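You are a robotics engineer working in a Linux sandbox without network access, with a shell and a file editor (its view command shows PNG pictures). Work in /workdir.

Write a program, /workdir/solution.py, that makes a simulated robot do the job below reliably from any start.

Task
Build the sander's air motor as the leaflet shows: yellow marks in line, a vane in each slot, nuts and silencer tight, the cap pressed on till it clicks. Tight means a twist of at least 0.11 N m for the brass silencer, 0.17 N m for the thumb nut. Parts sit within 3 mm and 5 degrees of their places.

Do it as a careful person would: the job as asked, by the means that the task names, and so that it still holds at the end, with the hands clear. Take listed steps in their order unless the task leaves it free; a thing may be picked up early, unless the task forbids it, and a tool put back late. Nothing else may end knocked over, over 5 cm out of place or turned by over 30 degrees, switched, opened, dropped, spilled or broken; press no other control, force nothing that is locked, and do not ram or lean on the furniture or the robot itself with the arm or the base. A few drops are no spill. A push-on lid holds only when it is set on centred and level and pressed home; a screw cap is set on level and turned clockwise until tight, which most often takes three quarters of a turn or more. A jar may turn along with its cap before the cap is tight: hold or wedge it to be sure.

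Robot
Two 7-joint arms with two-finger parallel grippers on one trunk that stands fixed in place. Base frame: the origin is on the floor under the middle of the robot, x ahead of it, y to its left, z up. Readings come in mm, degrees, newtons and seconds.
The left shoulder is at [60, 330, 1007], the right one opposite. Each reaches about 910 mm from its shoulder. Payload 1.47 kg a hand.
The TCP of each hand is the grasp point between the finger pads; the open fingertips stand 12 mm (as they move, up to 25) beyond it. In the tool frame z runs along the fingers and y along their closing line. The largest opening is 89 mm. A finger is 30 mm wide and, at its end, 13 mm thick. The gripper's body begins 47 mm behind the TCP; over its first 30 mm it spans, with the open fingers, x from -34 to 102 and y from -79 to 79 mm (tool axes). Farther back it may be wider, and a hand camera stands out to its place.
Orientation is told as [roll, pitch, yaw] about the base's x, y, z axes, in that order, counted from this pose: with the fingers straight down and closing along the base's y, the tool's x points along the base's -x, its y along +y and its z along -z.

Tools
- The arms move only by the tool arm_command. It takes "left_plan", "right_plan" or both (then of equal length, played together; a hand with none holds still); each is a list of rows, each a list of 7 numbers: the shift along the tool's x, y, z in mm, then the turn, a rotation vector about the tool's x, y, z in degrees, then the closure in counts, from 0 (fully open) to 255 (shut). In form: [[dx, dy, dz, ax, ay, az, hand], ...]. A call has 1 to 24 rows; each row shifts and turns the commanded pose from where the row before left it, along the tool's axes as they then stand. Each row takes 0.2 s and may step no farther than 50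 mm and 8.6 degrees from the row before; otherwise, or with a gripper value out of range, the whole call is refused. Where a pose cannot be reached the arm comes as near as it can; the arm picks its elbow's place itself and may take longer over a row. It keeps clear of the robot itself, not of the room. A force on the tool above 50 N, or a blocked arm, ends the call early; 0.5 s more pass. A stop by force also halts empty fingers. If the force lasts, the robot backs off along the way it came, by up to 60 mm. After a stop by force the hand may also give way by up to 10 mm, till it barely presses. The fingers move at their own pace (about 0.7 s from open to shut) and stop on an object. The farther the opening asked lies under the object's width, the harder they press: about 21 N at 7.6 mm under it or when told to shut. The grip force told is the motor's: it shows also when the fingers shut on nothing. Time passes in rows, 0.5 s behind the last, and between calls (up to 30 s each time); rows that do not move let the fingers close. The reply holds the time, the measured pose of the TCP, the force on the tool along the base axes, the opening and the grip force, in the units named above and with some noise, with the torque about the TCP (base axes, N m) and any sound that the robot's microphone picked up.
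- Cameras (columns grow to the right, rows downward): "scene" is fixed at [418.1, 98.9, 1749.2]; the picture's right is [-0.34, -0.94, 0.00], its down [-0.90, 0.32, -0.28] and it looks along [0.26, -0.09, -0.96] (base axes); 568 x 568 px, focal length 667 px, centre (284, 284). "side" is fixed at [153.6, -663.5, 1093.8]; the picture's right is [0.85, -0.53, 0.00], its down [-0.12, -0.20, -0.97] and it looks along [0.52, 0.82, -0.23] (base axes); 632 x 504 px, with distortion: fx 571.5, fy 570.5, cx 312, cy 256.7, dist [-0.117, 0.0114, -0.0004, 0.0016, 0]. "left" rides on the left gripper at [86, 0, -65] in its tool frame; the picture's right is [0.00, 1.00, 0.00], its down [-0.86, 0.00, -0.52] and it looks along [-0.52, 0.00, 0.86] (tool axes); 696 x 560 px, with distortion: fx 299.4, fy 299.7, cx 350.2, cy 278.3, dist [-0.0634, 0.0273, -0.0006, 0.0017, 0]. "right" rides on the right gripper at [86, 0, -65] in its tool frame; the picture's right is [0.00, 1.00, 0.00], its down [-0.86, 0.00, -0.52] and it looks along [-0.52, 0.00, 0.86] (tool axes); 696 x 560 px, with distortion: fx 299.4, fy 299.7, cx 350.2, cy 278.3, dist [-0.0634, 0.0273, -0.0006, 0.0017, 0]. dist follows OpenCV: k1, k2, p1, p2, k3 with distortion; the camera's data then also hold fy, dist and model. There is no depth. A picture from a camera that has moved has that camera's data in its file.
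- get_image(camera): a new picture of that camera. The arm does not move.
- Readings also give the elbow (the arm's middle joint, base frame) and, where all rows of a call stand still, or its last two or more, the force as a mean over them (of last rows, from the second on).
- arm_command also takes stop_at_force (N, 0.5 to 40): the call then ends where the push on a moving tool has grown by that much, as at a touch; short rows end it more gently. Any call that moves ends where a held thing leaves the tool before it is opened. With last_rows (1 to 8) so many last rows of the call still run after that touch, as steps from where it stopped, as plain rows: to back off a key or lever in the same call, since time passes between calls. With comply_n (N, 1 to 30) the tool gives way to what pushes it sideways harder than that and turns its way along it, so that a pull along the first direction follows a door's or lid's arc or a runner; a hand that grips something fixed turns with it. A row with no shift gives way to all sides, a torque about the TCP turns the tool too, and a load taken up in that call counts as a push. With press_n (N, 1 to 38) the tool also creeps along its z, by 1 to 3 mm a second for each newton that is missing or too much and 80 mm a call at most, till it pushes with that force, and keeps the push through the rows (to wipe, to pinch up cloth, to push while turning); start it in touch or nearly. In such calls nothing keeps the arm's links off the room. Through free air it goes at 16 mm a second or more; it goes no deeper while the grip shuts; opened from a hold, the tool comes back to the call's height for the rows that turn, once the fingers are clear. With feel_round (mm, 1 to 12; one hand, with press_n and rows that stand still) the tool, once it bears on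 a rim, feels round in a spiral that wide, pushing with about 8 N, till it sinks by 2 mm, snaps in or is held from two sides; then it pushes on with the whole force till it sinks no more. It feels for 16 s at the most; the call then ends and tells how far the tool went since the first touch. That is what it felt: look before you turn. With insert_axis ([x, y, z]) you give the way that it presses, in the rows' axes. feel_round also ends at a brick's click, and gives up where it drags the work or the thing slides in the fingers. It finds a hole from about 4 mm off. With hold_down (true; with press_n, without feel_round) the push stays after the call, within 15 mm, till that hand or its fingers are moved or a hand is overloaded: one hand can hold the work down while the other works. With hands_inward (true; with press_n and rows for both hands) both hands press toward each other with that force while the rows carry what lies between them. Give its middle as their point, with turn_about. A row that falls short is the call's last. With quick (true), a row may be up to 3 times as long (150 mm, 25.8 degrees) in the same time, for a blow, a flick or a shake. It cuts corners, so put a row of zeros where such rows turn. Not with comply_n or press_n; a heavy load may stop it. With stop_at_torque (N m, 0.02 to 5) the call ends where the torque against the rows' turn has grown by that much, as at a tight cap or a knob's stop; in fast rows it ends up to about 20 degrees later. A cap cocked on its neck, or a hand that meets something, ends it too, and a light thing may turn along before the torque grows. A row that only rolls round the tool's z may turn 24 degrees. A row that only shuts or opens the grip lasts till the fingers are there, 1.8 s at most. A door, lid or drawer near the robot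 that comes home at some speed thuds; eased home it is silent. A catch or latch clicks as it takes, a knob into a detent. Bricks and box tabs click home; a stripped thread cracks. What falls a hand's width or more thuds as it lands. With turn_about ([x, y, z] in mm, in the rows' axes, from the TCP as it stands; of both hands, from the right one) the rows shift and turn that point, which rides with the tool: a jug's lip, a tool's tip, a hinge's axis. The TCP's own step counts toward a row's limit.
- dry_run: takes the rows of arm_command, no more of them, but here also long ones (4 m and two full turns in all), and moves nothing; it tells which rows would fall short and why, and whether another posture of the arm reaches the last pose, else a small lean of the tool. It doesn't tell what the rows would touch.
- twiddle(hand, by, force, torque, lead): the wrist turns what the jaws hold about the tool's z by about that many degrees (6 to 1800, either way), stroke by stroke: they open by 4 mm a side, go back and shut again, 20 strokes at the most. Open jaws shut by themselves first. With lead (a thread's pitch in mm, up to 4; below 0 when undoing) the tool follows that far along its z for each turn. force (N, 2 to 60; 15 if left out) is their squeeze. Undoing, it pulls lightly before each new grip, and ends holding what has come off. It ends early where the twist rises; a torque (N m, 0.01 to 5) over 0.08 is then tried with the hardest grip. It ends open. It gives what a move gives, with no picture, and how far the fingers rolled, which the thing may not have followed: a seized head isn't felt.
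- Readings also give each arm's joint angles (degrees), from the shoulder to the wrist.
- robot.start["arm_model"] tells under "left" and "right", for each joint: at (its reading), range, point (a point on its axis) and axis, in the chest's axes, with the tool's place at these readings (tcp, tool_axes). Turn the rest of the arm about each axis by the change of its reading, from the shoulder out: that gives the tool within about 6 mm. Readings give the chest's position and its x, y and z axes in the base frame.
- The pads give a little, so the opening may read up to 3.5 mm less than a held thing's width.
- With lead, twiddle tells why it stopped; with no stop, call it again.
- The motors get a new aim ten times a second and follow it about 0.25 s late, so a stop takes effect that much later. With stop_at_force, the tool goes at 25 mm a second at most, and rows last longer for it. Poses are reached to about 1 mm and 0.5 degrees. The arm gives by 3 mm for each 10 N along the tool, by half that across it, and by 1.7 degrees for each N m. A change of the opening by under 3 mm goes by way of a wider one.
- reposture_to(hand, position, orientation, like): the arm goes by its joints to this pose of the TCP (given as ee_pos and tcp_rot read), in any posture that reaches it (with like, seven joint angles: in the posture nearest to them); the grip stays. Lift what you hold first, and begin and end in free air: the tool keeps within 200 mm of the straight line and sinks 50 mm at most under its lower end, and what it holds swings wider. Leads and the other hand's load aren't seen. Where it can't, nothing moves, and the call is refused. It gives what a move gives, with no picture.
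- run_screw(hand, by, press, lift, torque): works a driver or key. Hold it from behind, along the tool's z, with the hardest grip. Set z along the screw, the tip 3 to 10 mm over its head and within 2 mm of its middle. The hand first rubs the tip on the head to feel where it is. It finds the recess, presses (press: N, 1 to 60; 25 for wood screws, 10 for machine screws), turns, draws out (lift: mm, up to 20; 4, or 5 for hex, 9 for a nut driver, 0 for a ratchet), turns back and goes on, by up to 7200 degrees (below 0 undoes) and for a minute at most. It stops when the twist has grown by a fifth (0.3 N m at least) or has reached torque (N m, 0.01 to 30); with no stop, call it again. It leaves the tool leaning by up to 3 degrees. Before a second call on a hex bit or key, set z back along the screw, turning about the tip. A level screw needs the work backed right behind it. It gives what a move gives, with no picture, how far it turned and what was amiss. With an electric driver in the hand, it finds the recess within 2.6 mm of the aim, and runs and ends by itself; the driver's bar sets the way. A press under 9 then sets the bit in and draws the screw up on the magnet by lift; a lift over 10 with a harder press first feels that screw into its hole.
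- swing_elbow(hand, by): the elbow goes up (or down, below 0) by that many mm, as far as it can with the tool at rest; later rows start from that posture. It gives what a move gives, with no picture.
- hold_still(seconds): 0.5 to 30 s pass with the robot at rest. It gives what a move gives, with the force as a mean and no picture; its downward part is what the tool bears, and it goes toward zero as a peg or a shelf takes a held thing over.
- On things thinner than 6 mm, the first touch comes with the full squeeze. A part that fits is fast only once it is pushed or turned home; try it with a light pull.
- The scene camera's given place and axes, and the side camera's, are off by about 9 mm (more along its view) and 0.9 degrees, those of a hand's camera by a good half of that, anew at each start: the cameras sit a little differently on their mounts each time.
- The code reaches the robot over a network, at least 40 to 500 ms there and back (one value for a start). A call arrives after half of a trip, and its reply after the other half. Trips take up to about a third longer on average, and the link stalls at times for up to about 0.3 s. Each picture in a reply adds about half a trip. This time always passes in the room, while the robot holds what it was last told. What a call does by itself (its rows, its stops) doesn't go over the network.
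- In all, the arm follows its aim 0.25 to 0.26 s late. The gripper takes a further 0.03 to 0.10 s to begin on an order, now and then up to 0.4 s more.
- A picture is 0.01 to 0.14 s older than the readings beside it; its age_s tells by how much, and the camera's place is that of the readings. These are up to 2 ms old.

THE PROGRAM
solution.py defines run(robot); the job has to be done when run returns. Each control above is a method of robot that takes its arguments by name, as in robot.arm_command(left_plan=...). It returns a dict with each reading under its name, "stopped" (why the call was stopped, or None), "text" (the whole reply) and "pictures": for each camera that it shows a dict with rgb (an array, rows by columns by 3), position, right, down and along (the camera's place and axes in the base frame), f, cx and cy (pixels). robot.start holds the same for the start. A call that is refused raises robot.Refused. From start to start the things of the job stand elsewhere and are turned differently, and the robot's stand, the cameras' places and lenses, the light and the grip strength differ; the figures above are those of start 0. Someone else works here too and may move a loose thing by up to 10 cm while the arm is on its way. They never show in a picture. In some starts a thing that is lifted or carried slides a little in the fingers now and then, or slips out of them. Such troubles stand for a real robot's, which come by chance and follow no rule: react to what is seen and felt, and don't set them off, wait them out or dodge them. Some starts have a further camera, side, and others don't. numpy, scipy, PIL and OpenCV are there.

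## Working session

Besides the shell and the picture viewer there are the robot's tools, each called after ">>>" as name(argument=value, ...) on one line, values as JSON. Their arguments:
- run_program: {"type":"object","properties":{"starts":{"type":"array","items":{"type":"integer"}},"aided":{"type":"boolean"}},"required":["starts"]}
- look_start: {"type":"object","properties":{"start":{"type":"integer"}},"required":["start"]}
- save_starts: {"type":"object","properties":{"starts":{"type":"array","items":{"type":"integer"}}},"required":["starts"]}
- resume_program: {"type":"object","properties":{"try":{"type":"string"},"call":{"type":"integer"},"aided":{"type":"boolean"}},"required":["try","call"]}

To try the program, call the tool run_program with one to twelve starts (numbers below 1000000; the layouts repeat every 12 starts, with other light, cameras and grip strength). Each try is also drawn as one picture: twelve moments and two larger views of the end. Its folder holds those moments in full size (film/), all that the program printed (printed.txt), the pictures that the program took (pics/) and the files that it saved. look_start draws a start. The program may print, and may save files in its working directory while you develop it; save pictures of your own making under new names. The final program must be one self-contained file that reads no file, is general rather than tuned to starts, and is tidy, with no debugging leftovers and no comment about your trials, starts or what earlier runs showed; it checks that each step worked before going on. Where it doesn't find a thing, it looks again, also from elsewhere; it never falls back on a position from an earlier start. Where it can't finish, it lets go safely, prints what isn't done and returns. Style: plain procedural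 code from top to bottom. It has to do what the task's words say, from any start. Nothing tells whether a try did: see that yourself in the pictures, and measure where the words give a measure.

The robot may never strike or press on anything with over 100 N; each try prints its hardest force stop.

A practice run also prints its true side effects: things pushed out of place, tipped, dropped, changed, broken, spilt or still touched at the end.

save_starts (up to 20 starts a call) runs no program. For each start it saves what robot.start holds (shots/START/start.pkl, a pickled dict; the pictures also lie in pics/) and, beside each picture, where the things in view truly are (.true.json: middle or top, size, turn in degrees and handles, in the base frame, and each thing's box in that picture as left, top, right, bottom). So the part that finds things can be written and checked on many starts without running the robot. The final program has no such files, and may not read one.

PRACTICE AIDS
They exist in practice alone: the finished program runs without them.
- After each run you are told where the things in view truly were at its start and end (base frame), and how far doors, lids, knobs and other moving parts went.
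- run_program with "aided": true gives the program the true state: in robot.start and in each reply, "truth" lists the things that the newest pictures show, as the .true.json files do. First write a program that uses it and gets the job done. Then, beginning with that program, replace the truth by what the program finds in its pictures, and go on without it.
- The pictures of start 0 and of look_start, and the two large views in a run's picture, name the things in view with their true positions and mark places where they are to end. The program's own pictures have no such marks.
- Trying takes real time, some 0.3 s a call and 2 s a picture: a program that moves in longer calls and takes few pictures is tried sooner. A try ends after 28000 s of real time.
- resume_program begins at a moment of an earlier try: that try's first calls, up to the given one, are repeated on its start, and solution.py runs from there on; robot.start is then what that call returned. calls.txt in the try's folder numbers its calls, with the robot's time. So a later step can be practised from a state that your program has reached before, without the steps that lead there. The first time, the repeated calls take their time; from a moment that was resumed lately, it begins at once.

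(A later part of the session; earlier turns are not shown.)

View /workdir/view/a.png

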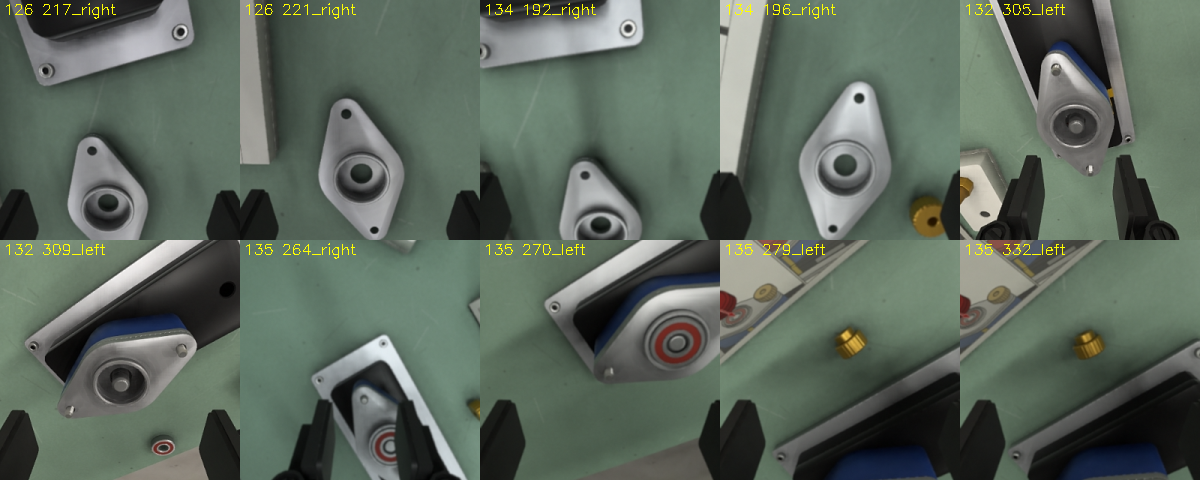

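>>> run_program(starts=[136,137,138,139,140,141,142,143,144,145,146,147])

```text
start 136: the program ran to its end; ended at 795 s after 326 calls; force stops 0; side effects: none; picture: runs/037_start136/film.png
truly, at the start (base frame, mm): ball bearing middle [613.0, 201.0, 745.0], turned -82.0 degrees; ball bearing middle [693.0, 171.0, 745.0], turned -106.0 degrees; slotted rotor middle [859.0, 167.0, 784.0], turned -105.0 degrees; motor cylinder middle [677.0, 313.0, 756.0], turned -92.0 degrees; rotor vane middle [521.0, -145.0, 764.0], turned 3.0 degrees; rotor vane middle [523.0, -183.0, 764.0], turned 3.0 degrees; rotor vane middle [525.0, -221.0, 764.0], turned 3.0 degrees; rotor vane middle [527.0, -259.0, 764.0], turned 3.0 degrees; rotor vane middle [529.0, -297.0, 764.0], turned 3.0 degrees; end plate middle [609.0, -205.0, 748.0], turned -98.0 degrees; thumb nut middle [716.0, -176.0, 749.0], turned -61.0 degrees; thumb nut middle [769.0, -138.0, 749.0], turned -88.0 degrees; dust cap middle [710.0, -299.0, 747.0], turned -107.0 degrees; brass silencer middle [843.0, 109.0, 786.0], turned -105.0 degrees; vane block middle [525.0, -221.0, 750.0], turned -87.0 degrees
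truly, at the end (base frame, mm): ball bearing middle [680.0, 60.0, 773.0], turned -92.0 degrees; ball bearing middle [680.0, 60.0, 820.0], turned -117.0 degrees; slotted rotor middle [680.0, 60.0, 790.0], turned 163.0 degrees; motor cylinder middle [680.0, 60.0, 794.0], turned -90.0 degrees; rotor vane middle [689.0, 48.0, 794.0], turned 129.0 degrees; rotor vane middle [671.0, 47.0, 794.0], turned 57.0 degrees; rotor vane middle [666.0, 64.0, 794.0], turned -15.0 degrees; rotor vane middle [694.0, 65.0, 794.0], turned -160.0 degrees; rotor vane middle [680.0, 75.0, 794.0], turned -89.0 degrees; end plate middle [680.0, 60.0, 818.0], turned -90.0 degrees; thumb nut middle [680.0, 15.0, 829.0], turned -74.0 degrees; thumb nut middle [680.0, 105.0, 829.0], turned -86.0 degrees; dust cap middle [680.0, 60.0, 827.0], turned -74.0 degrees; brass silencer middle [680.0, -34.0, 792.0], turned 103.0 degrees; vane block middle [525.0, -221.0, 750.0], turned -87.0 degrees
The air motor is built.

start 137: the program ran to its end; ended at 998 s after 378 calls; force stops 0; side effects: none; picture: runs/037_start137/film.png
truly, at the start (base frame, mm): ball bearing middle [529.0, 196.0, 745.0], turned -103.0 degrees; ball bearing middle [627.0, 330.0, 745.0], turned -53.0 degrees; slotted rotor middle [845.0, 211.0, 784.0], turned -129.0 degrees; motor cylinder middle [680.0, 226.0, 756.0], turned -107.0 degrees; rotor vane middle [535.0, -179.0, 764.0], turned 19.0 degrees; rotor vane middle [548.0, -215.0, 764.0], turned 19.0 degrees; rotor vane middle [560.0, -251.0, 764.0], turned 19.0 degrees; rotor vane middle [572.0, -287.0, 764.0], turned 19.0 degrees; rotor vane middle [584.0, -323.0, 764.0], turned 19.0 degrees; end plate middle [581.0, -64.0, 748.0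], turned -57.0 degrees; thumb nut middle [814.0, -70.0, 749.0], turned -85.0 degrees; thumb nut middle [804.0, -198.0, 749.0], turned -56.0 degrees; dust cap middle [740.0, -322.0, 747.0], turned -86.0 degrees; brass silencer middle [808.0, 164.0, 786.0], turned -129.0 degrees; vane block middle [560.0, -251.0, 750.0], turned -71.0 degrees
truly, at the end (base frame, mm): ball bearing middle [680.0, 60.0, 820.0], turned -116.0 degrees; ball bearing middle [680.0, 60.0, 773.0], turned -90.0 degrees; slotted rotor middle [680.0, 60.0, 790.0], turned 162.0 degrees; motor cylinder middle [680.0, 59.0, 794.0], turned -90.0 degrees; rotor vane middle [666.0, 64.0, 794.0], turned -16.0 degrees; rotor vane middle [690.0, 47.0, 794.0], turned 130.0 degrees; rotor vane middle [671.0, 47.0, 794.0], turned 57.0 degrees; rotor vane middle [695.0, 65.0, 794.0], turned -160.0 degrees; rotor vane middle [680.0, 75.0, 794.0], turned -88.0 degrees; end plate middle [680.0, 59.0, 818.0], turned -90.0 degrees; thumb nut middle [680.0, 105.0, 829.0], turned -87.0 degrees; thumb nut middle [680.0, 15.0, 829.0], turned -68.0 degrees; dust cap middle [680.0, 59.0, 829.0], turned -71.0 degrees; brass silencer middle [680.0, -34.0, 792.0], turned 16.0 degrees; vane block middle [559.0, -251.0, 750.0], turned -71.0 degrees
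rotor: the rotor slipped in the fingers; trying again
rotor: the rotor could not be gripped; trying again
The air motor is built.

start 138: the program ran to its end; ended at 799 s after 311 calls; force stops 0; side effects: none; picture: runs/037_start138/film.png
truly, at the start (base frame, mm): ball bearing middle [529.0, 166.0, 745.0], turned -87.0 degrees; ball bearing middle [535.0, 290.0, 745.0], turned -53.0 degrees; slotted rotor middle [797.0, 162.0, 784.0], turned -73.0 degrees; motor cylinder middle [696.0, 217.0, 756.0], turned -106.0 degrees; rotor vane middle [574.0, -12.0, 764.0], turned -14.0 degrees; rotor vane middle [565.0, -49.0, 764.0], turned -14.0 degrees; rotor vane middle [556.0, -86.0, 764.0], turned -14.0 degrees; rotor vane middle [547.0, -123.0, 764.0], turned -14.0 degrees; rotor vane middle [537.0, -160.0, 764.0], turned -14.0 degrees; end plate middle [665.0, -146.0, 748.0], turned -94.0 degrees; thumb nut middle [791.0, -136.0, 749.0], turned -63.0 degrees; thumb nut middle [885.0, -111.0, 749.0], turned -92.0 degrees; dust cap middle [719.0, -279.0, 747.0], turned -73.0 degrees; brass silencer middle [814.0, 104.0, 786.0], turned -73.0 degrees; vane block middle [556.0, -86.0, 750.0], turned -104.0 degrees
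truly, at the end (base frame, mm): ball bearing middle [680.0, 60.0, 820.0], turned -90.0 degrees; ball bearing middle [680.0, 60.0, 773.0], turned -68.0 degrees; slotted rotor middle [680.0, 60.0, 790.0], turned 87.0 degrees; motor cylinder middle [680.0, 60.0, 794.0], turned -90.0 degrees; rotor vane middle [666.0, 65.0, 794.0], turned -18.0 degrees; rotor vane middle [681.0, 75.0, 794.0], turned -91.0 degrees; rotor vane middle [670.0, 48.0, 794.0], turned 52.0 degrees; rotor vane middle [688.0, 47.0, 794.0], turned 126.0 degrees; rotor vane middle [694.0, 64.0, 794.0], turned -163.0 degrees; end plate middle [680.0, 60.0, 818.0], turned -90.0 degrees; thumb nut middle [680.0, 15.0, 829.0], turned -75.0 degrees; thumb nut middle [680.0, 105.0, 829.0], turned -90.0 degrees; dust cap middle [680.0, 60.0, 827.0], turned -58.0 degrees; brass silencer middle [680.0, -34.0, 792.0], turned 148.0 degrees
The air motor is built.

start 139: the program ran to its end; ended at 767 s after 311 calls; force stops 0; side effects: none; picture: runs/037_start139/film.png
truly, at the start (base frame, mm): ball bearing middle [708.0, 193.0, 745.0], turned -81.0 degrees; ball bearing middle [599.0, 299.0, 745.0], turned -96.0 degrees; slotted rotor middle [847.0, 149.0, 784.0], turned -97.0 degrees; motor cylinder middle [758.0, 304.0, 756.0], turned -118.0 degrees; rotor vane middle [602.0, -84.0, 764.0], turned 1.0 degrees; rotor vane middle [603.0, -122.0, 764.0], turned 1.0 degrees; rotor vane middle [604.0, -160.0, 764.0], turned 1.0 degrees; rotor vane middle [605.0, -198.0, 764.0], turned 1.0 degrees; rotor vane middle [605.0, -236.0, 764.0], turned 1.0 degrees; end plate middle [713.0, -130.0, 748.0], turned -74.0 degrees; thumb nut middle [846.0, -133.0, 749.0], turned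 -80.0 degrees; thumb nut middle [895.0, -128.0, 749.0], turned -85.0 degrees; dust cap middle [718.0, -245.0, 747.0], turned -97.0 degrees; brass silencer middle [840.0, 89.0, 786.0], turned -97.0 degrees; vane block middle [604.0, -160.0, 750.0], turned -89.0 degrees
truly, at the end (base frame, mm): ball bearing middle [680.0, 60.0, 820.0], turned -97.0 degrees; ball bearing middle [680.0, 60.0, 773.0], turned -112.0 degrees; slotted rotor middle [680.0, 60.0, 790.0], turned 24.0 degrees; motor cylinder middle [680.0, 60.0, 794.0], turned -90.0 degrees; rotor vane middle [678.0, 75.0, 794.0], turned -81.0 degrees; rotor vane middle [666.0, 62.0, 794.0], turned -11.0 degrees; rotor vane middle [672.0, 47.0, 794.0], turned 61.0 degrees; rotor vane middle [690.0, 49.0, 794.0], turned 133.0 degrees; rotor vane middle [693.0, 66.0, 794.0], turned -153.0 degrees; end plate middle [680.0, 60.0, 818.0], turned -90.0 degrees; thumb nut middle [680.0, 15.0, 829.0], turned -96.0 degrees; thumb nut middle [680.0, 105.0, 829.0], turned -72.0 degrees; dust cap middle [680.0, 60.0, 827.0], turned -81.0 degrees; brass silencer middle [680.0, -34.0, 792.0], turned 143.0 degrees; vane block middle [604.0, -162.0, 750.0], turned -89.0 degrees
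vane 2: the vane slipped in the fingers; trying again
The air motor is built.

start 140: the program ran to its end; ended at 830 s after 319 calls; force stops 0; side effects: none; picture: runs/037_start140/film.png
truly, at the start (base frame, mm): ball bearing middle [565.0, 102.0, 745.0], turned -98.0 degrees; ball bearing middle [556.0, 227.0, 745.0], turned -70.0 degrees; slotted rotor middle [853.0, 235.0, 784.0], turned -89.0 degrees; motor cylinder middle [706.0, 202.0, 756.0], turned -67.0 degrees; rotor vane middle [594.0, -127.0, 764.0], turned 1.0 degrees; rotor vane middle [595.0, -165.0, 764.0], turned 1.0 degrees; rotor vane middle [596.0, -203.0, 764.0], turned 1.0 degrees; rotor vane middle [597.0, -241.0, 764.0], turned 1.0 degrees; rotor vane middle [597.0, -279.0, 764.0], turned 1.0 degrees; end plate middle [822.0, -40.0, 748.0], turned -120.0 degrees; thumb nut middle [707.0, -89.0, 749.0], turned -75.0 degrees; thumb nut middle [702.0, -216.0, 749.0], turned -71.0 degrees; dust cap middle [688.0, -323.0, 747.0], turned -103.0 degrees; brass silencer middle [854.0, 175.0, 786.0], turned -89.0 degrees
truly, at the end (base frame, mm): ball bearing middle [680.0, 60.0, 773.0], turned -90.0 degrees; ball bearing middle [680.0, 60.0, 820.0], turned -90.0 degrees; slotted rotor middle [680.0, 60.0, 790.0], turned 23.0 degrees; motor cylinder middle [680.0, 60.0, 794.0], turned -90.0 degrees; rotor vane middle [679.0, 75.0, 794.0], turned -82.0 degrees; rotor vane middle [690.0, 49.0, 794.0], turned 135.0 degrees; rotor vane middle [666.0, 64.0, 794.0], turned -10.0 degrees; rotor vane middle [672.0, 46.0, 794.0], turned 62.0 degrees; rotor vane middle [694.0, 66.0, 794.0], turned -154.0 degrees; end plate middle [680.0, 60.0, 818.0], turned -90.0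 degrees; thumb nut middle [680.0, 105.0, 829.0], turned -102.0 degrees; thumb nut middle [680.0, 15.0, 829.0], turned -85.0 degrees; dust cap middle [681.0, 60.0, 829.0], turned -73.0 degrees; brass silencer middle [680.0, -34.0, 792.0], turned 103.0 degrees; vane block middle [596.0, -202.0, 750.0], turned -89.0 degrees
The air motor is built.

start 141: the program ran to its end; ended at 831 s after 362 calls; force stops 0; side effects: none; picture: runs/037_start141/film.png
truly, at the start (base frame, mm): ball bearing middle [573.0, 177.0, 745.0], turned -91.0 degrees; ball bearing middle [619.0, 304.0, 745.0], turned -119.0 degrees; slotted rotor middle [871.0, 172.0, 784.0], turned -114.0 degrees; motor cylinder middle [739.0, 236.0, 756.0], turned -83.0 degrees; rotor vane middle [563.0, -117.0, 764.0], turned -4.0 degrees; rotor vane middle [560.0, -155.0, 764.0], turned -4.0 degrees; rotor vane middle [557.0, -193.0, 764.0], turned -4.0 degrees; rotor vane middle [554.0, -231.0, 764.0], turned -4.0 degrees; rotor vane middle [551.0, -269.0, 764.0], turned -4.0 degrees; end plate middle [722.0, -196.0, 748.0], turned -93.0 degrees; thumb nut middle [766.0, -5.0, 749.0], turned -95.0 degrees; thumb nut middle [770.0, -101.0, 749.0], turned -65.0 degrees; dust cap middle [745.0, -318.0, 747.0], turned -60.0 degrees; brass silencer middle [846.0, 117.0, 786.0], turned -114.0 degrees; vane block middle [557.0, -193.0, 750.0], turned -94.0 degrees
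truly, at the end (base frame, mm): ball bearing middle [680.0, 59.0, 820.0], turned -95.0 degrees; ball bearing middle [680.0, 59.0, 773.0], turned -136.0 degrees; slotted rotor middle [680.0, 59.0, 790.0], turned 172.0 degrees; motor cylinder middle [680.0, 60.0, 794.0], turned -90.0 degrees; rotor vane middle [673.0, 46.0, 794.0], turned 65.0 degrees; rotor vane middle [691.0, 49.0, 794.0], turned 137.0 degrees; rotor vane middle [693.0, 67.0, 794.0], turned -151.0 degrees; rotor vane middle [677.0, 74.0, 794.0], turned -78.0 degrees; rotor vane middle [665.0, 61.0, 794.0], turned -6.0 degrees; end plate middle [680.0, 59.0, 818.0], turned -90.0 degrees; thumb nut middle [680.0, 105.0, 829.0], turned -110.0 degrees; thumb nut middle [680.0, 15.0, 829.0], turned -75.0 degrees; dust cap middle [680.0, 59.0, 827.0], turned -19.0 degrees; brass silencer middle [680.0, -34.0, 792.0], turned 88.0 degrees; vane block middle [558.0, -192.0, 750.0], turned -95.0 degrees
cap: the cap could not be gripped; trying again
The air motor is built.

start 142: the program ran to its end; ended at 846 s after 337 calls; force stops 0; side effects: none; picture: runs/037_start142/film.png
truly, at the start (base frame, mm): ball bearing middle [609.0, 208.0, 745.0], turned -99.0 degrees; ball bearing middle [578.0, 327.0, 745.0], turned -100.0 degrees; slotted rotor middle [779.0, 264.0, 784.0], turned -95.0 degrees; motor cylinder middle [651.0, 315.0, 756.0], turned -83.0 degrees; rotor vane middle [576.0, -114.0, 764.0], turned -14.0 degrees; rotor vane middle [566.0, -151.0, 764.0], turned -14.0 degrees; rotor vane middle [557.0, -188.0, 764.0], turned -14.0 degrees; rotor vane middle [547.0, -225.0, 764.0], turned -14.0 degrees; rotor vane middle [538.0, -262.0, 764.0], turned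 -14.0 degrees; end plate middle [679.0, -150.0, 748.0], turned -99.0 degrees; thumb nut middle [816.0, -76.0, 749.0], turned -121.0 degrees; thumb nut middle [761.0, -184.0, 749.0], turned -88.0 degrees; dust cap middle [725.0, -329.0, 747.0], turned -83.0 degrees; brass silencer middle [773.0, 204.0, 786.0], turned -95.0 degrees; vane block middle [557.0, -188.0, 750.0], turned -104.0 degrees; rotor block middle [776.0, 238.0, 756.0], turned -95.0 degrees
truly, at the end (base frame, mm): ball bearing middle [680.0, 59.0, 773.0], turned -113.0 degrees; ball bearing middle [680.0, 59.0, 820.0], turned -133.0 degrees; slotted rotor middle [680.0, 59.0, 790.0], turned -123.0 degrees; motor cylinder middle [680.0, 60.0, 794.0], turned -90.0 degrees; rotor vane middle [666.0, 63.0, 794.0], turned -12.0 degrees; rotor vane middle [672.0, 46.0, 794.0], turned 58.0 degrees; rotor vane middle [691.0, 47.0, 794.0], turned 130.0 degrees; rotor vane middle [695.0, 65.0, 794.0], turned -155.0 degrees; rotor vane middle [679.0, 75.0, 794.0], turned -83.0 degrees; end plate middle [680.0, 60.0, 818.0], turned -90.0 degrees; thumb nut middle [680.0, 105.0, 829.0], turned 162.0 degrees; thumb nut middle [680.0, 15.0, 829.0], turned -98.0 degrees; dust cap middle [680.0, 60.0, 829.0], turned -54.0 degrees; brass silencer middle [680.0, -34.0, 792.0], turned 58.0 degrees; vane block middle [557.0, -188.0, 750.0], turned -104.0 degrees
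nut 2: the nut could not be gripped; trying again
The air motor is built.

start 143: the program ran to its end; ended at 1441 s after 572 calls; force stops 0; side effects: none; picture: runs/037_start143/film.png
truly, at the start (base frame, mm): ball bearing middle [585.0, 155.0, 745.0], turned -72.0 degrees; ball bearing middle [609.0, 322.0, 745.0], turned -74.0 degrees; slotted rotor middle [828.0, 207.0, 784.0], turned -124.0 degrees; motor cylinder middle [670.0, 205.0, 756.0], turned -68.0 degrees; rotor vane middle [582.0, -132.0, 764.0], turned 8.0 degrees; rotor vane middle [587.0, -169.0, 764.0], turned 8.0 degrees; rotor vane middle [593.0, -207.0, 764.0], turned 8.0 degrees; rotor vane middle [598.0, -245.0, 764.0], turned 8.0 degrees; rotor vane middle [604.0, -282.0, 764.0], turned 8.0 degrees; end plate middle [687.0, -155.0, 748.0], turned -95.0 degrees; thumb nut middle [791.0, -114.0, 749.0], turned -122.0 degrees; thumb nut middle [779.0, -239.0, 749.0], turned -54.0 degrees; dust cap middle [708.0, -289.0, 747.0], turned -113.0 degrees; brass silencer middle [794.0, 157.0, 786.0], turned -124.0 degrees; vane block middle [593.0, -207.0, 750.0], turned -82.0 degrees
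truly, at the end (base frame, mm): ball bearing middle [680.0, 59.0, 773.0], turned -68.0 degrees; ball bearing middle [680.0, 59.0, 820.0], turned -96.0 degrees; slotted rotor middle [680.0, 59.0, 790.0], turned 163.0 degrees; motor cylinder middle [680.0, 60.0, 794.0], turned -90.0 degrees; rotor vane middle [666.0, 63.0, 794.0], turned 163.0 degrees; rotor vane middle [680.0, 74.0, 794.0], turned 94.0 degrees; rotor vane middle [690.0, 46.0, 794.0], turned 128.0 degrees; rotor vane middle [695.0, 64.0, 794.0], turned -158.0 degrees; rotor vane middle [672.0, 46.0, 794.0], turned 56.0 degrees; end plate middle [680.0, 59.0, 818.0], turned -90.0 degrees; thumb nut middle [680.0, 15.0, 829.0], turned -129.0 degrees; thumb nut middle [680.0, 105.0, 829.0], turned 62.0 degrees; dust cap middle [680.0, 59.0, 829.0], turned -99.0 degrees; brass silencer middle [680.0, -34.0, 792.0], turned 29.0 degrees; vane block middle [593.0, -204.0, 750.0], turned -82.0 degrees
vane 1: the vane slipped in the fingers; trying again
vane 1: the vane could not be gripped; trying again
vane 1: the vane slipped in the fingers; trying again
vane 2: the vane is not in its slot; trying again
vane 4: the vane slipped in the fingers; trying again
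upper bearing: the bearing slipped in the fingers; trying again
nut 1: the nut slipped in the fingers; trying again
nut 1: the nut slipped in the fingers; trying again
The air motor is built.

start 144: the program ran to its end; ended at 831 s after 344 calls; force stops 0; side effects: none; picture: runs/037_start144/film.png
truly, at the start (base frame, mm): ball bearing middle [556.0, 184.0, 745.0], turned -111.0 degrees; ball bearing middle [570.0, 268.0, 745.0], turned -127.0 degrees; slotted rotor middle [847.0, 190.0, 784.0], turned -95.0 degrees; motor cylinder middle [685.0, 273.0, 756.0], turned -123.0 degrees; rotor vane middle [545.0, -54.0, 764.0], turned 12.0 degrees; rotor vane middle [553.0, -91.0, 764.0], turned 12.0 degrees; rotor vane middle [561.0, -129.0, 764.0], turned 12.0 degrees; rotor vane middle [569.0, -166.0, 764.0], turned 12.0 degrees; rotor vane middle [577.0, -203.0, 764.0], turned 12.0 degrees; end plate middle [674.0, -140.0, 748.0], turned -101.0 degrees; thumb nut middle [824.0, -54.0, 749.0], turned -102.0 degrees; thumb nut middle [780.0, -193.0, 749.0], turned -123.0 degrees; dust cap middle [724.0, -268.0, 747.0], turned -59.0 degrees; brass silencer middle [842.0, 130.0, 786.0], turned -95.0 degrees; vane block middle [561.0, -129.0, 750.0], turned -78.0 degrees
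truly, at the end (base frame, mm): ball bearing middle [680.0, 60.0, 820.0], turned -113.0 degrees; ball bearing middle [680.0, 60.0, 773.0], turned -135.0 degrees; slotted rotor middle [680.0, 60.0, 790.0], turned 180.0 degrees; motor cylinder middle [680.0, 60.0, 794.0], turned -90.0 degrees; rotor vane middle [675.0, 45.0, 794.0], turned 72.0 degrees; rotor vane middle [692.0, 50.0, 794.0], turned 146.0 degrees; rotor vane middle [692.0, 68.0, 794.0], turned -142.0 degrees; rotor vane middle [675.0, 74.0, 794.0], turned -71.0 degrees; rotor vane middle [665.0, 60.0, 794.0], turned 0.0 degrees; end plate middle [680.0, 60.0, 818.0], turned -90.0 degrees; thumb nut middle [680.0, 105.0, 829.0], turned -111.0 degrees; thumb nut middle [680.0, 15.0, 829.0], turned -133.0 degrees; dust cap middle [680.0, 60.0, 829.0], turned -41.0 degrees; brass silencer middle [680.0, -34.0, 792.0], turned 104.0 degrees
cap: the cap slipped in the fingers; trying again
The air motor is built.

start 145: the program ran to its end; ended at 937 s after 374 calls; force stops 0; side effects: none; picture: runs/037_start145/film.png
truly, at the start (base frame, mm): ball bearing middle [539.0, 158.0, 745.0], turned -111.0 degrees; ball bearing middle [537.0, 259.0, 745.0], turned -116.0 degrees; slotted rotor middle [798.0, 223.0, 784.0], turned -60.0 degrees; motor cylinder middle [677.0, 251.0, 756.0], turned -123.0 degrees; rotor vane middle [524.0, -108.0, 764.0], turned 2.0 degrees; rotor vane middle [526.0, -146.0, 764.0], turned 2.0 degrees; rotor vane middle [527.0, -184.0, 764.0], turned 2.0 degrees; rotor vane middle [529.0, -222.0, 764.0], turned 2.0 degrees; rotor vane middle [531.0, -260.0, 764.0], turned 2.0 degrees; end plate middle [643.0, -183.0, 748.0], turned -57.0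 degrees; thumb nut middle [724.0, -88.0, 749.0], turned -92.0 degrees; thumb nut middle [805.0, -168.0, 749.0], turned -62.0 degrees; dust cap middle [701.0, -293.0, 747.0], turned -73.0 degrees; brass silencer middle [828.0, 171.0, 786.0], turned -60.0 degrees; vane block middle [527.0, -184.0, 750.0], turned -88.0 degrees
truly, at the end (base frame, mm): ball bearing middle [680.0, 59.0, 820.0], turned -113.0 degrees; ball bearing middle [680.0, 60.0, 773.0], turned -137.0 degrees; slotted rotor middle [680.0, 60.0, 790.0], turned -128.0 degrees; motor cylinder middle [680.0, 60.0, 794.0], turned -90.0 degrees; rotor vane middle [670.0, 48.0, 794.0], turned 55.0 degrees; rotor vane middle [688.0, 46.0, 794.0], turned 127.0 degrees; rotor vane middle [694.0, 64.0, 794.0], turned -161.0 degrees; rotor vane middle [680.0, 74.0, 794.0], turned -89.0 degrees; rotor vane middle [666.0, 64.0, 794.0], turned -18.0 degrees; end plate middle [680.0, 60.0, 818.0], turned -90.0 degrees; thumb nut middle [680.0, 105.0, 829.0], turned -151.0 degrees; thumb nut middle [680.0, 15.0, 829.0], turned -80.0 degrees; dust cap middle [680.0, 60.0, 827.0], turned -58.0 degrees; brass silencer middle [680.0, -34.0, 792.0], turned 77.0 degrees; vane block middle [528.0, -182.0, 750.0], turned -88.0 degrees
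cylinder: the cylinder could not be gripped; trying again
cylinder: the cylinder slipped in the fingers; trying again
nut 1: the nut does not sit at its place; trying again
The air motor is built.

start 146: the program ran to its end; ended at 851 s after 315 calls; force stops 0; side effects: none; picture: runs/037_start146/film.png
truly, at the start (base frame, mm): ball bearing middle [536.0, 222.0, 745.0], turned -104.0 degrees; ball bearing middle [625.0, 284.0, 745.0], turned -77.0 degrees; slotted rotor middle [782.0, 190.0, 784.0], turned -84.0 degrees; motor cylinder middle [738.0, 313.0, 756.0], turned -123.0 degrees; rotor vane middle [594.0, -159.0, 764.0], turned 1.0 degrees; rotor vane middle [595.0, -197.0, 764.0], turned 1.0 degrees; rotor vane middle [596.0, -235.0, 764.0], turned 1.0 degrees; rotor vane middle [597.0, -273.0, 764.0], turned 1.0 degrees; rotor vane middle [597.0, -311.0, 764.0], turned 1.0 degrees; end plate middle [700.0, -142.0, 748.0], turned -84.0 degrees; thumb nut middle [803.0, -11.0, 749.0], turned -67.0 degrees; thumb nut middle [746.0, -236.0, 749.0], turned -69.0 degrees; dust cap middle [702.0, -315.0, 747.0], turned -82.0 degrees; brass silencer middle [788.0, 130.0, 786.0], turned -84.0 degrees; vane block middle [596.0, -235.0, 750.0], turned -89.0 degrees
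truly, at the end (base frame, mm): ball bearing middle [680.0, 60.0, 820.0], turned -113.0 degrees; ball bearing middle [680.0, 60.0, 773.0], turned -90.0 degrees; slotted rotor middle [680.0, 60.0, 790.0], turned 98.0 degrees; motor cylinder middle [680.0, 60.0, 794.0], turned -90.0 degrees; rotor vane middle [677.0, 75.0, 794.0], turned -81.0 degrees; rotor vane middle [693.0, 67.0, 794.0], turned -152.0 degrees; rotor vane middle [666.0, 62.0, 794.0], turned -10.0 degrees; rotor vane middle [672.0, 46.0, 794.0], turned 63.0 degrees; rotor vane middle [691.0, 49.0, 794.0], turned 137.0 degrees; end plate middle [680.0, 60.0, 818.0], turned -90.0 degrees; thumb nut middle [680.0, 105.0, 829.0], turned -77.0 degrees; thumb nut middle [680.0, 15.0, 829.0], turned -80.0 degrees; dust cap middle [680.0, 60.0, 827.0], turned -52.0 degrees; brass silencer middle [680.0, -34.0, 792.0], turned 72.0 degrees; vane block middle [595.0, -234.0, 750.0], turned -89.0 degrees
The air motor is built.

start 147: the program ran to its end; ended at 1098 s after 425 calls; force stops 0; side effects: none; picture: runs/037_start147/film.png
truly, at the start (base frame, mm): ball bearing middle [612.0, 144.0, 745.0], turned -84.0 degrees; ball bearing middle [578.0, 236.0, 745.0], turned -97.0 degrees; slotted rotor middle [776.0, 294.0, 784.0], turned -58.0 degrees; motor cylinder middle [676.0, 310.0, 756.0], turned -83.0 degrees; rotor vane middle [553.0, -65.0, 764.0], turned 10.0 degrees; rotor vane middle [560.0, -102.0, 764.0], turned 10.0 degrees; rotor vane middle [566.0, -140.0, 764.0], turned 10.0 degrees; rotor vane middle [572.0, -177.0, 764.0], turned 10.0 degrees; rotor vane middle [578.0, -215.0, 764.0], turned 10.0 degrees; end plate middle [708.0, -167.0, 748.0],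 turned -75.0 degrees; thumb nut middle [786.0, -31.0, 749.0], turned -109.0 degrees; thumb nut middle [788.0, -205.0, 749.0], turned -82.0 degrees; dust cap middle [610.0, -297.0, 747.0], turned -94.0 degrees; brass silencer middle [807.0, 243.0, 786.0], turned -58.0 degrees; vane block middle [566.0, -140.0, 750.0], turned -80.0 degrees
truly, at the end (base frame, mm): ball bearing middle [680.0, 60.0, 820.0], turned -117.0 degrees; ball bearing middle [680.0, 60.0, 773.0], turned -117.0 degrees; slotted rotor middle [680.0, 60.0, 790.0], turned -122.0 degrees; motor cylinder middle [680.0, 60.0, 794.0], turned -90.0 degrees; rotor vane middle [672.0, 47.0, 794.0], turned 59.0 degrees; rotor vane middle [679.0, 74.0, 794.0], turned -84.0 degrees; rotor vane middle [666.0, 63.0, 794.0], turned -12.0 degrees; rotor vane middle [691.0, 47.0, 794.0], turned 131.0 degrees; rotor vane middle [695.0, 66.0, 794.0], turned -155.0 degrees; end plate middle [680.0, 60.0, 818.0], turned -90.0 degrees; thumb nut middle [680.0, 105.0, 829.0], turned -111.0 degrees; thumb nut middle [680.0, 15.0, 829.0], turned -92.0 degrees; dust cap middle [681.0, 60.0, 829.0], turned -79.0 degrees; brass silencer middle [680.0, -34.0, 792.0], turned 96.0 degrees; vane block middle [565.0, -140.0, 750.0], turned -81.0 degrees
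rotor: the rotor does not sit at its place; trying again
rotor: the rotor slipped in the fingers; trying again
cylinder: the cylinder slipped in the fingers; trying again
cylinder: the cylinder slipped in the fingers; trying again
vane 1: the vane slipped in the fingers; trying again
The air motor is built.
```

```bash
cd /workdir; cmp solution.py runs/037_start147/solution.py && cmp solution.py runs/036_start124/solution.py && echo same; grep -nE "dbg|truth|pickle|open\(|imwrite|TODO|trial|earlier|run 0|start [0-9]" solution.py; grep -n "#" solution.py | grep -v -- "-----" | cut -c1-150; cat runs/03[67]_*/printed.txt | sed -E 's/^[^:]*: the [a-z]+ //; s/; trying again//' | sort | uniq -c; grep -l "trying again" runs/03[67]_*/printed.txt | wc -l
```

```text
same
17:# The housing's frame lies in its top face, on the motor's axis; the yellow mark is at -x.
23:ROTOR_Z, PLATE_Z, NUT_Z, CAP_Z, SILENCER_Z = -21.8, 32.0, 42.0, 42.0, -7.0  # the feet of seated parts
25:THREAD_START = 6.3  # how high over its seat a nut or the silencer rests before it is turned
26:NUT_TORQUE, SILENCER_TORQUE = 0.24, 0.17  # N m, with a margin over the 0.17 and 0.11 that count as tight
28:ATTEMPTS = 8  # at each step
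29:SEEN = 0.42  # the share of a part's edges that must show where it is believed to be
31:# What the program knows about the robot and the room; filled in as it goes.
276:# An edge sample is a row of twelve numbers: its place, its direction, the way out of the
277:# thing, and the colour weights that are higher inside than outside (zeros: any contrast).
343:# Each part as convex pieces.
357:# The holes that tell a part's foot from its top: radius and height.
572:# The materials that each part shows, and the things that show each material.
581:# The ways a part may lie, as turns from upright.
590:ASKEW = [(20, 0, 0), (0, 20, 0)]  # on top of other things, any part may also stand like this
736:ARM_LENGTH = 640.0  # from shoulder to wrist, a little short of stretched
1071:# For each upright part: its width between the pads, the height on it that the pads reach down to,
1072:# and the lowest that a fingertip's corner may come.
1079:# For each part that lies anyhow: the widths that it can be pinched at, each with its heights on
1080:# the part, with the directions across it and with how far the fingertips may go past its axis.
1092:# The turns from upright in which a part may be let go, where they are not just the ways it may lie.
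1099:# The room that upright things take: centre, half sizes of a core, rounding round it, and height.
1253:    nearest = 500 if kind == "vane" else 545  # what may roll keeps away from the bench's edge
1313:# Points on the top of the parts whose edges alone may deceive: the end plate's are like the
1314:# cylinder's, and a vane's are like those of its empty slot.
     24 The air motor is built.
     10 could not be gripped
      1 does not go in
      4 does not sit at its place
      2 is not in its slot
     18 slipped in the fingers
15
```

```bash
cd /workdir; python3 - <<'E'
import cv2,numpy as np,glob
ims=[]
for s in range(136,148):
    im=cv2.imread(sorted(glob.glob(f'runs/037_start{s}/film/*.png'))[-1]); h=im.shape[0]
    im=cv2.resize(im[int(.2*h):int(.95*h),int(.25*h):h],(200,200),interpolation=cv2.INTER_AREA); cv2.putText(im,str(s),(3,14),0,.5,(0,255,255),1); ims.append(im)
cv2.imwrite('view/a.png',np.vstack([np.hstack(ims[:6]),np.hstack(ims[6:])]))
E
```

```text
(no output)
```

View /workdir/view/a.png

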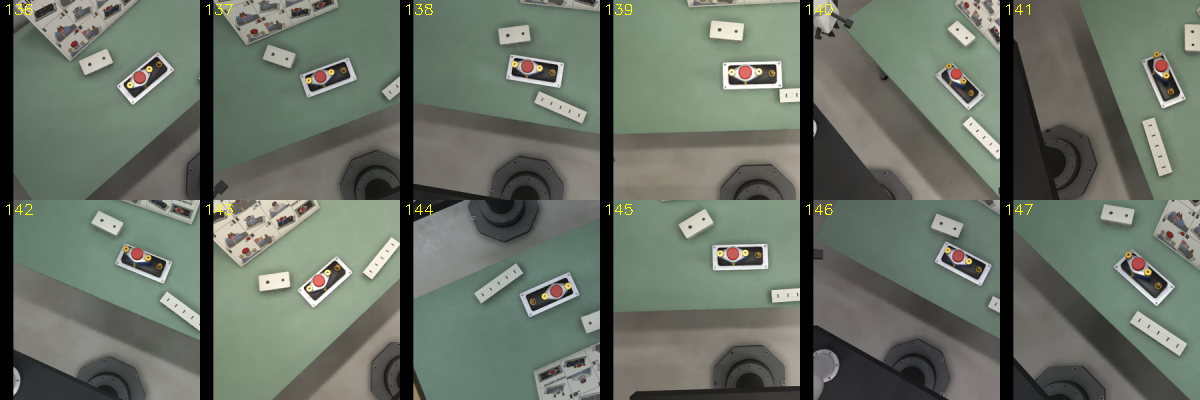

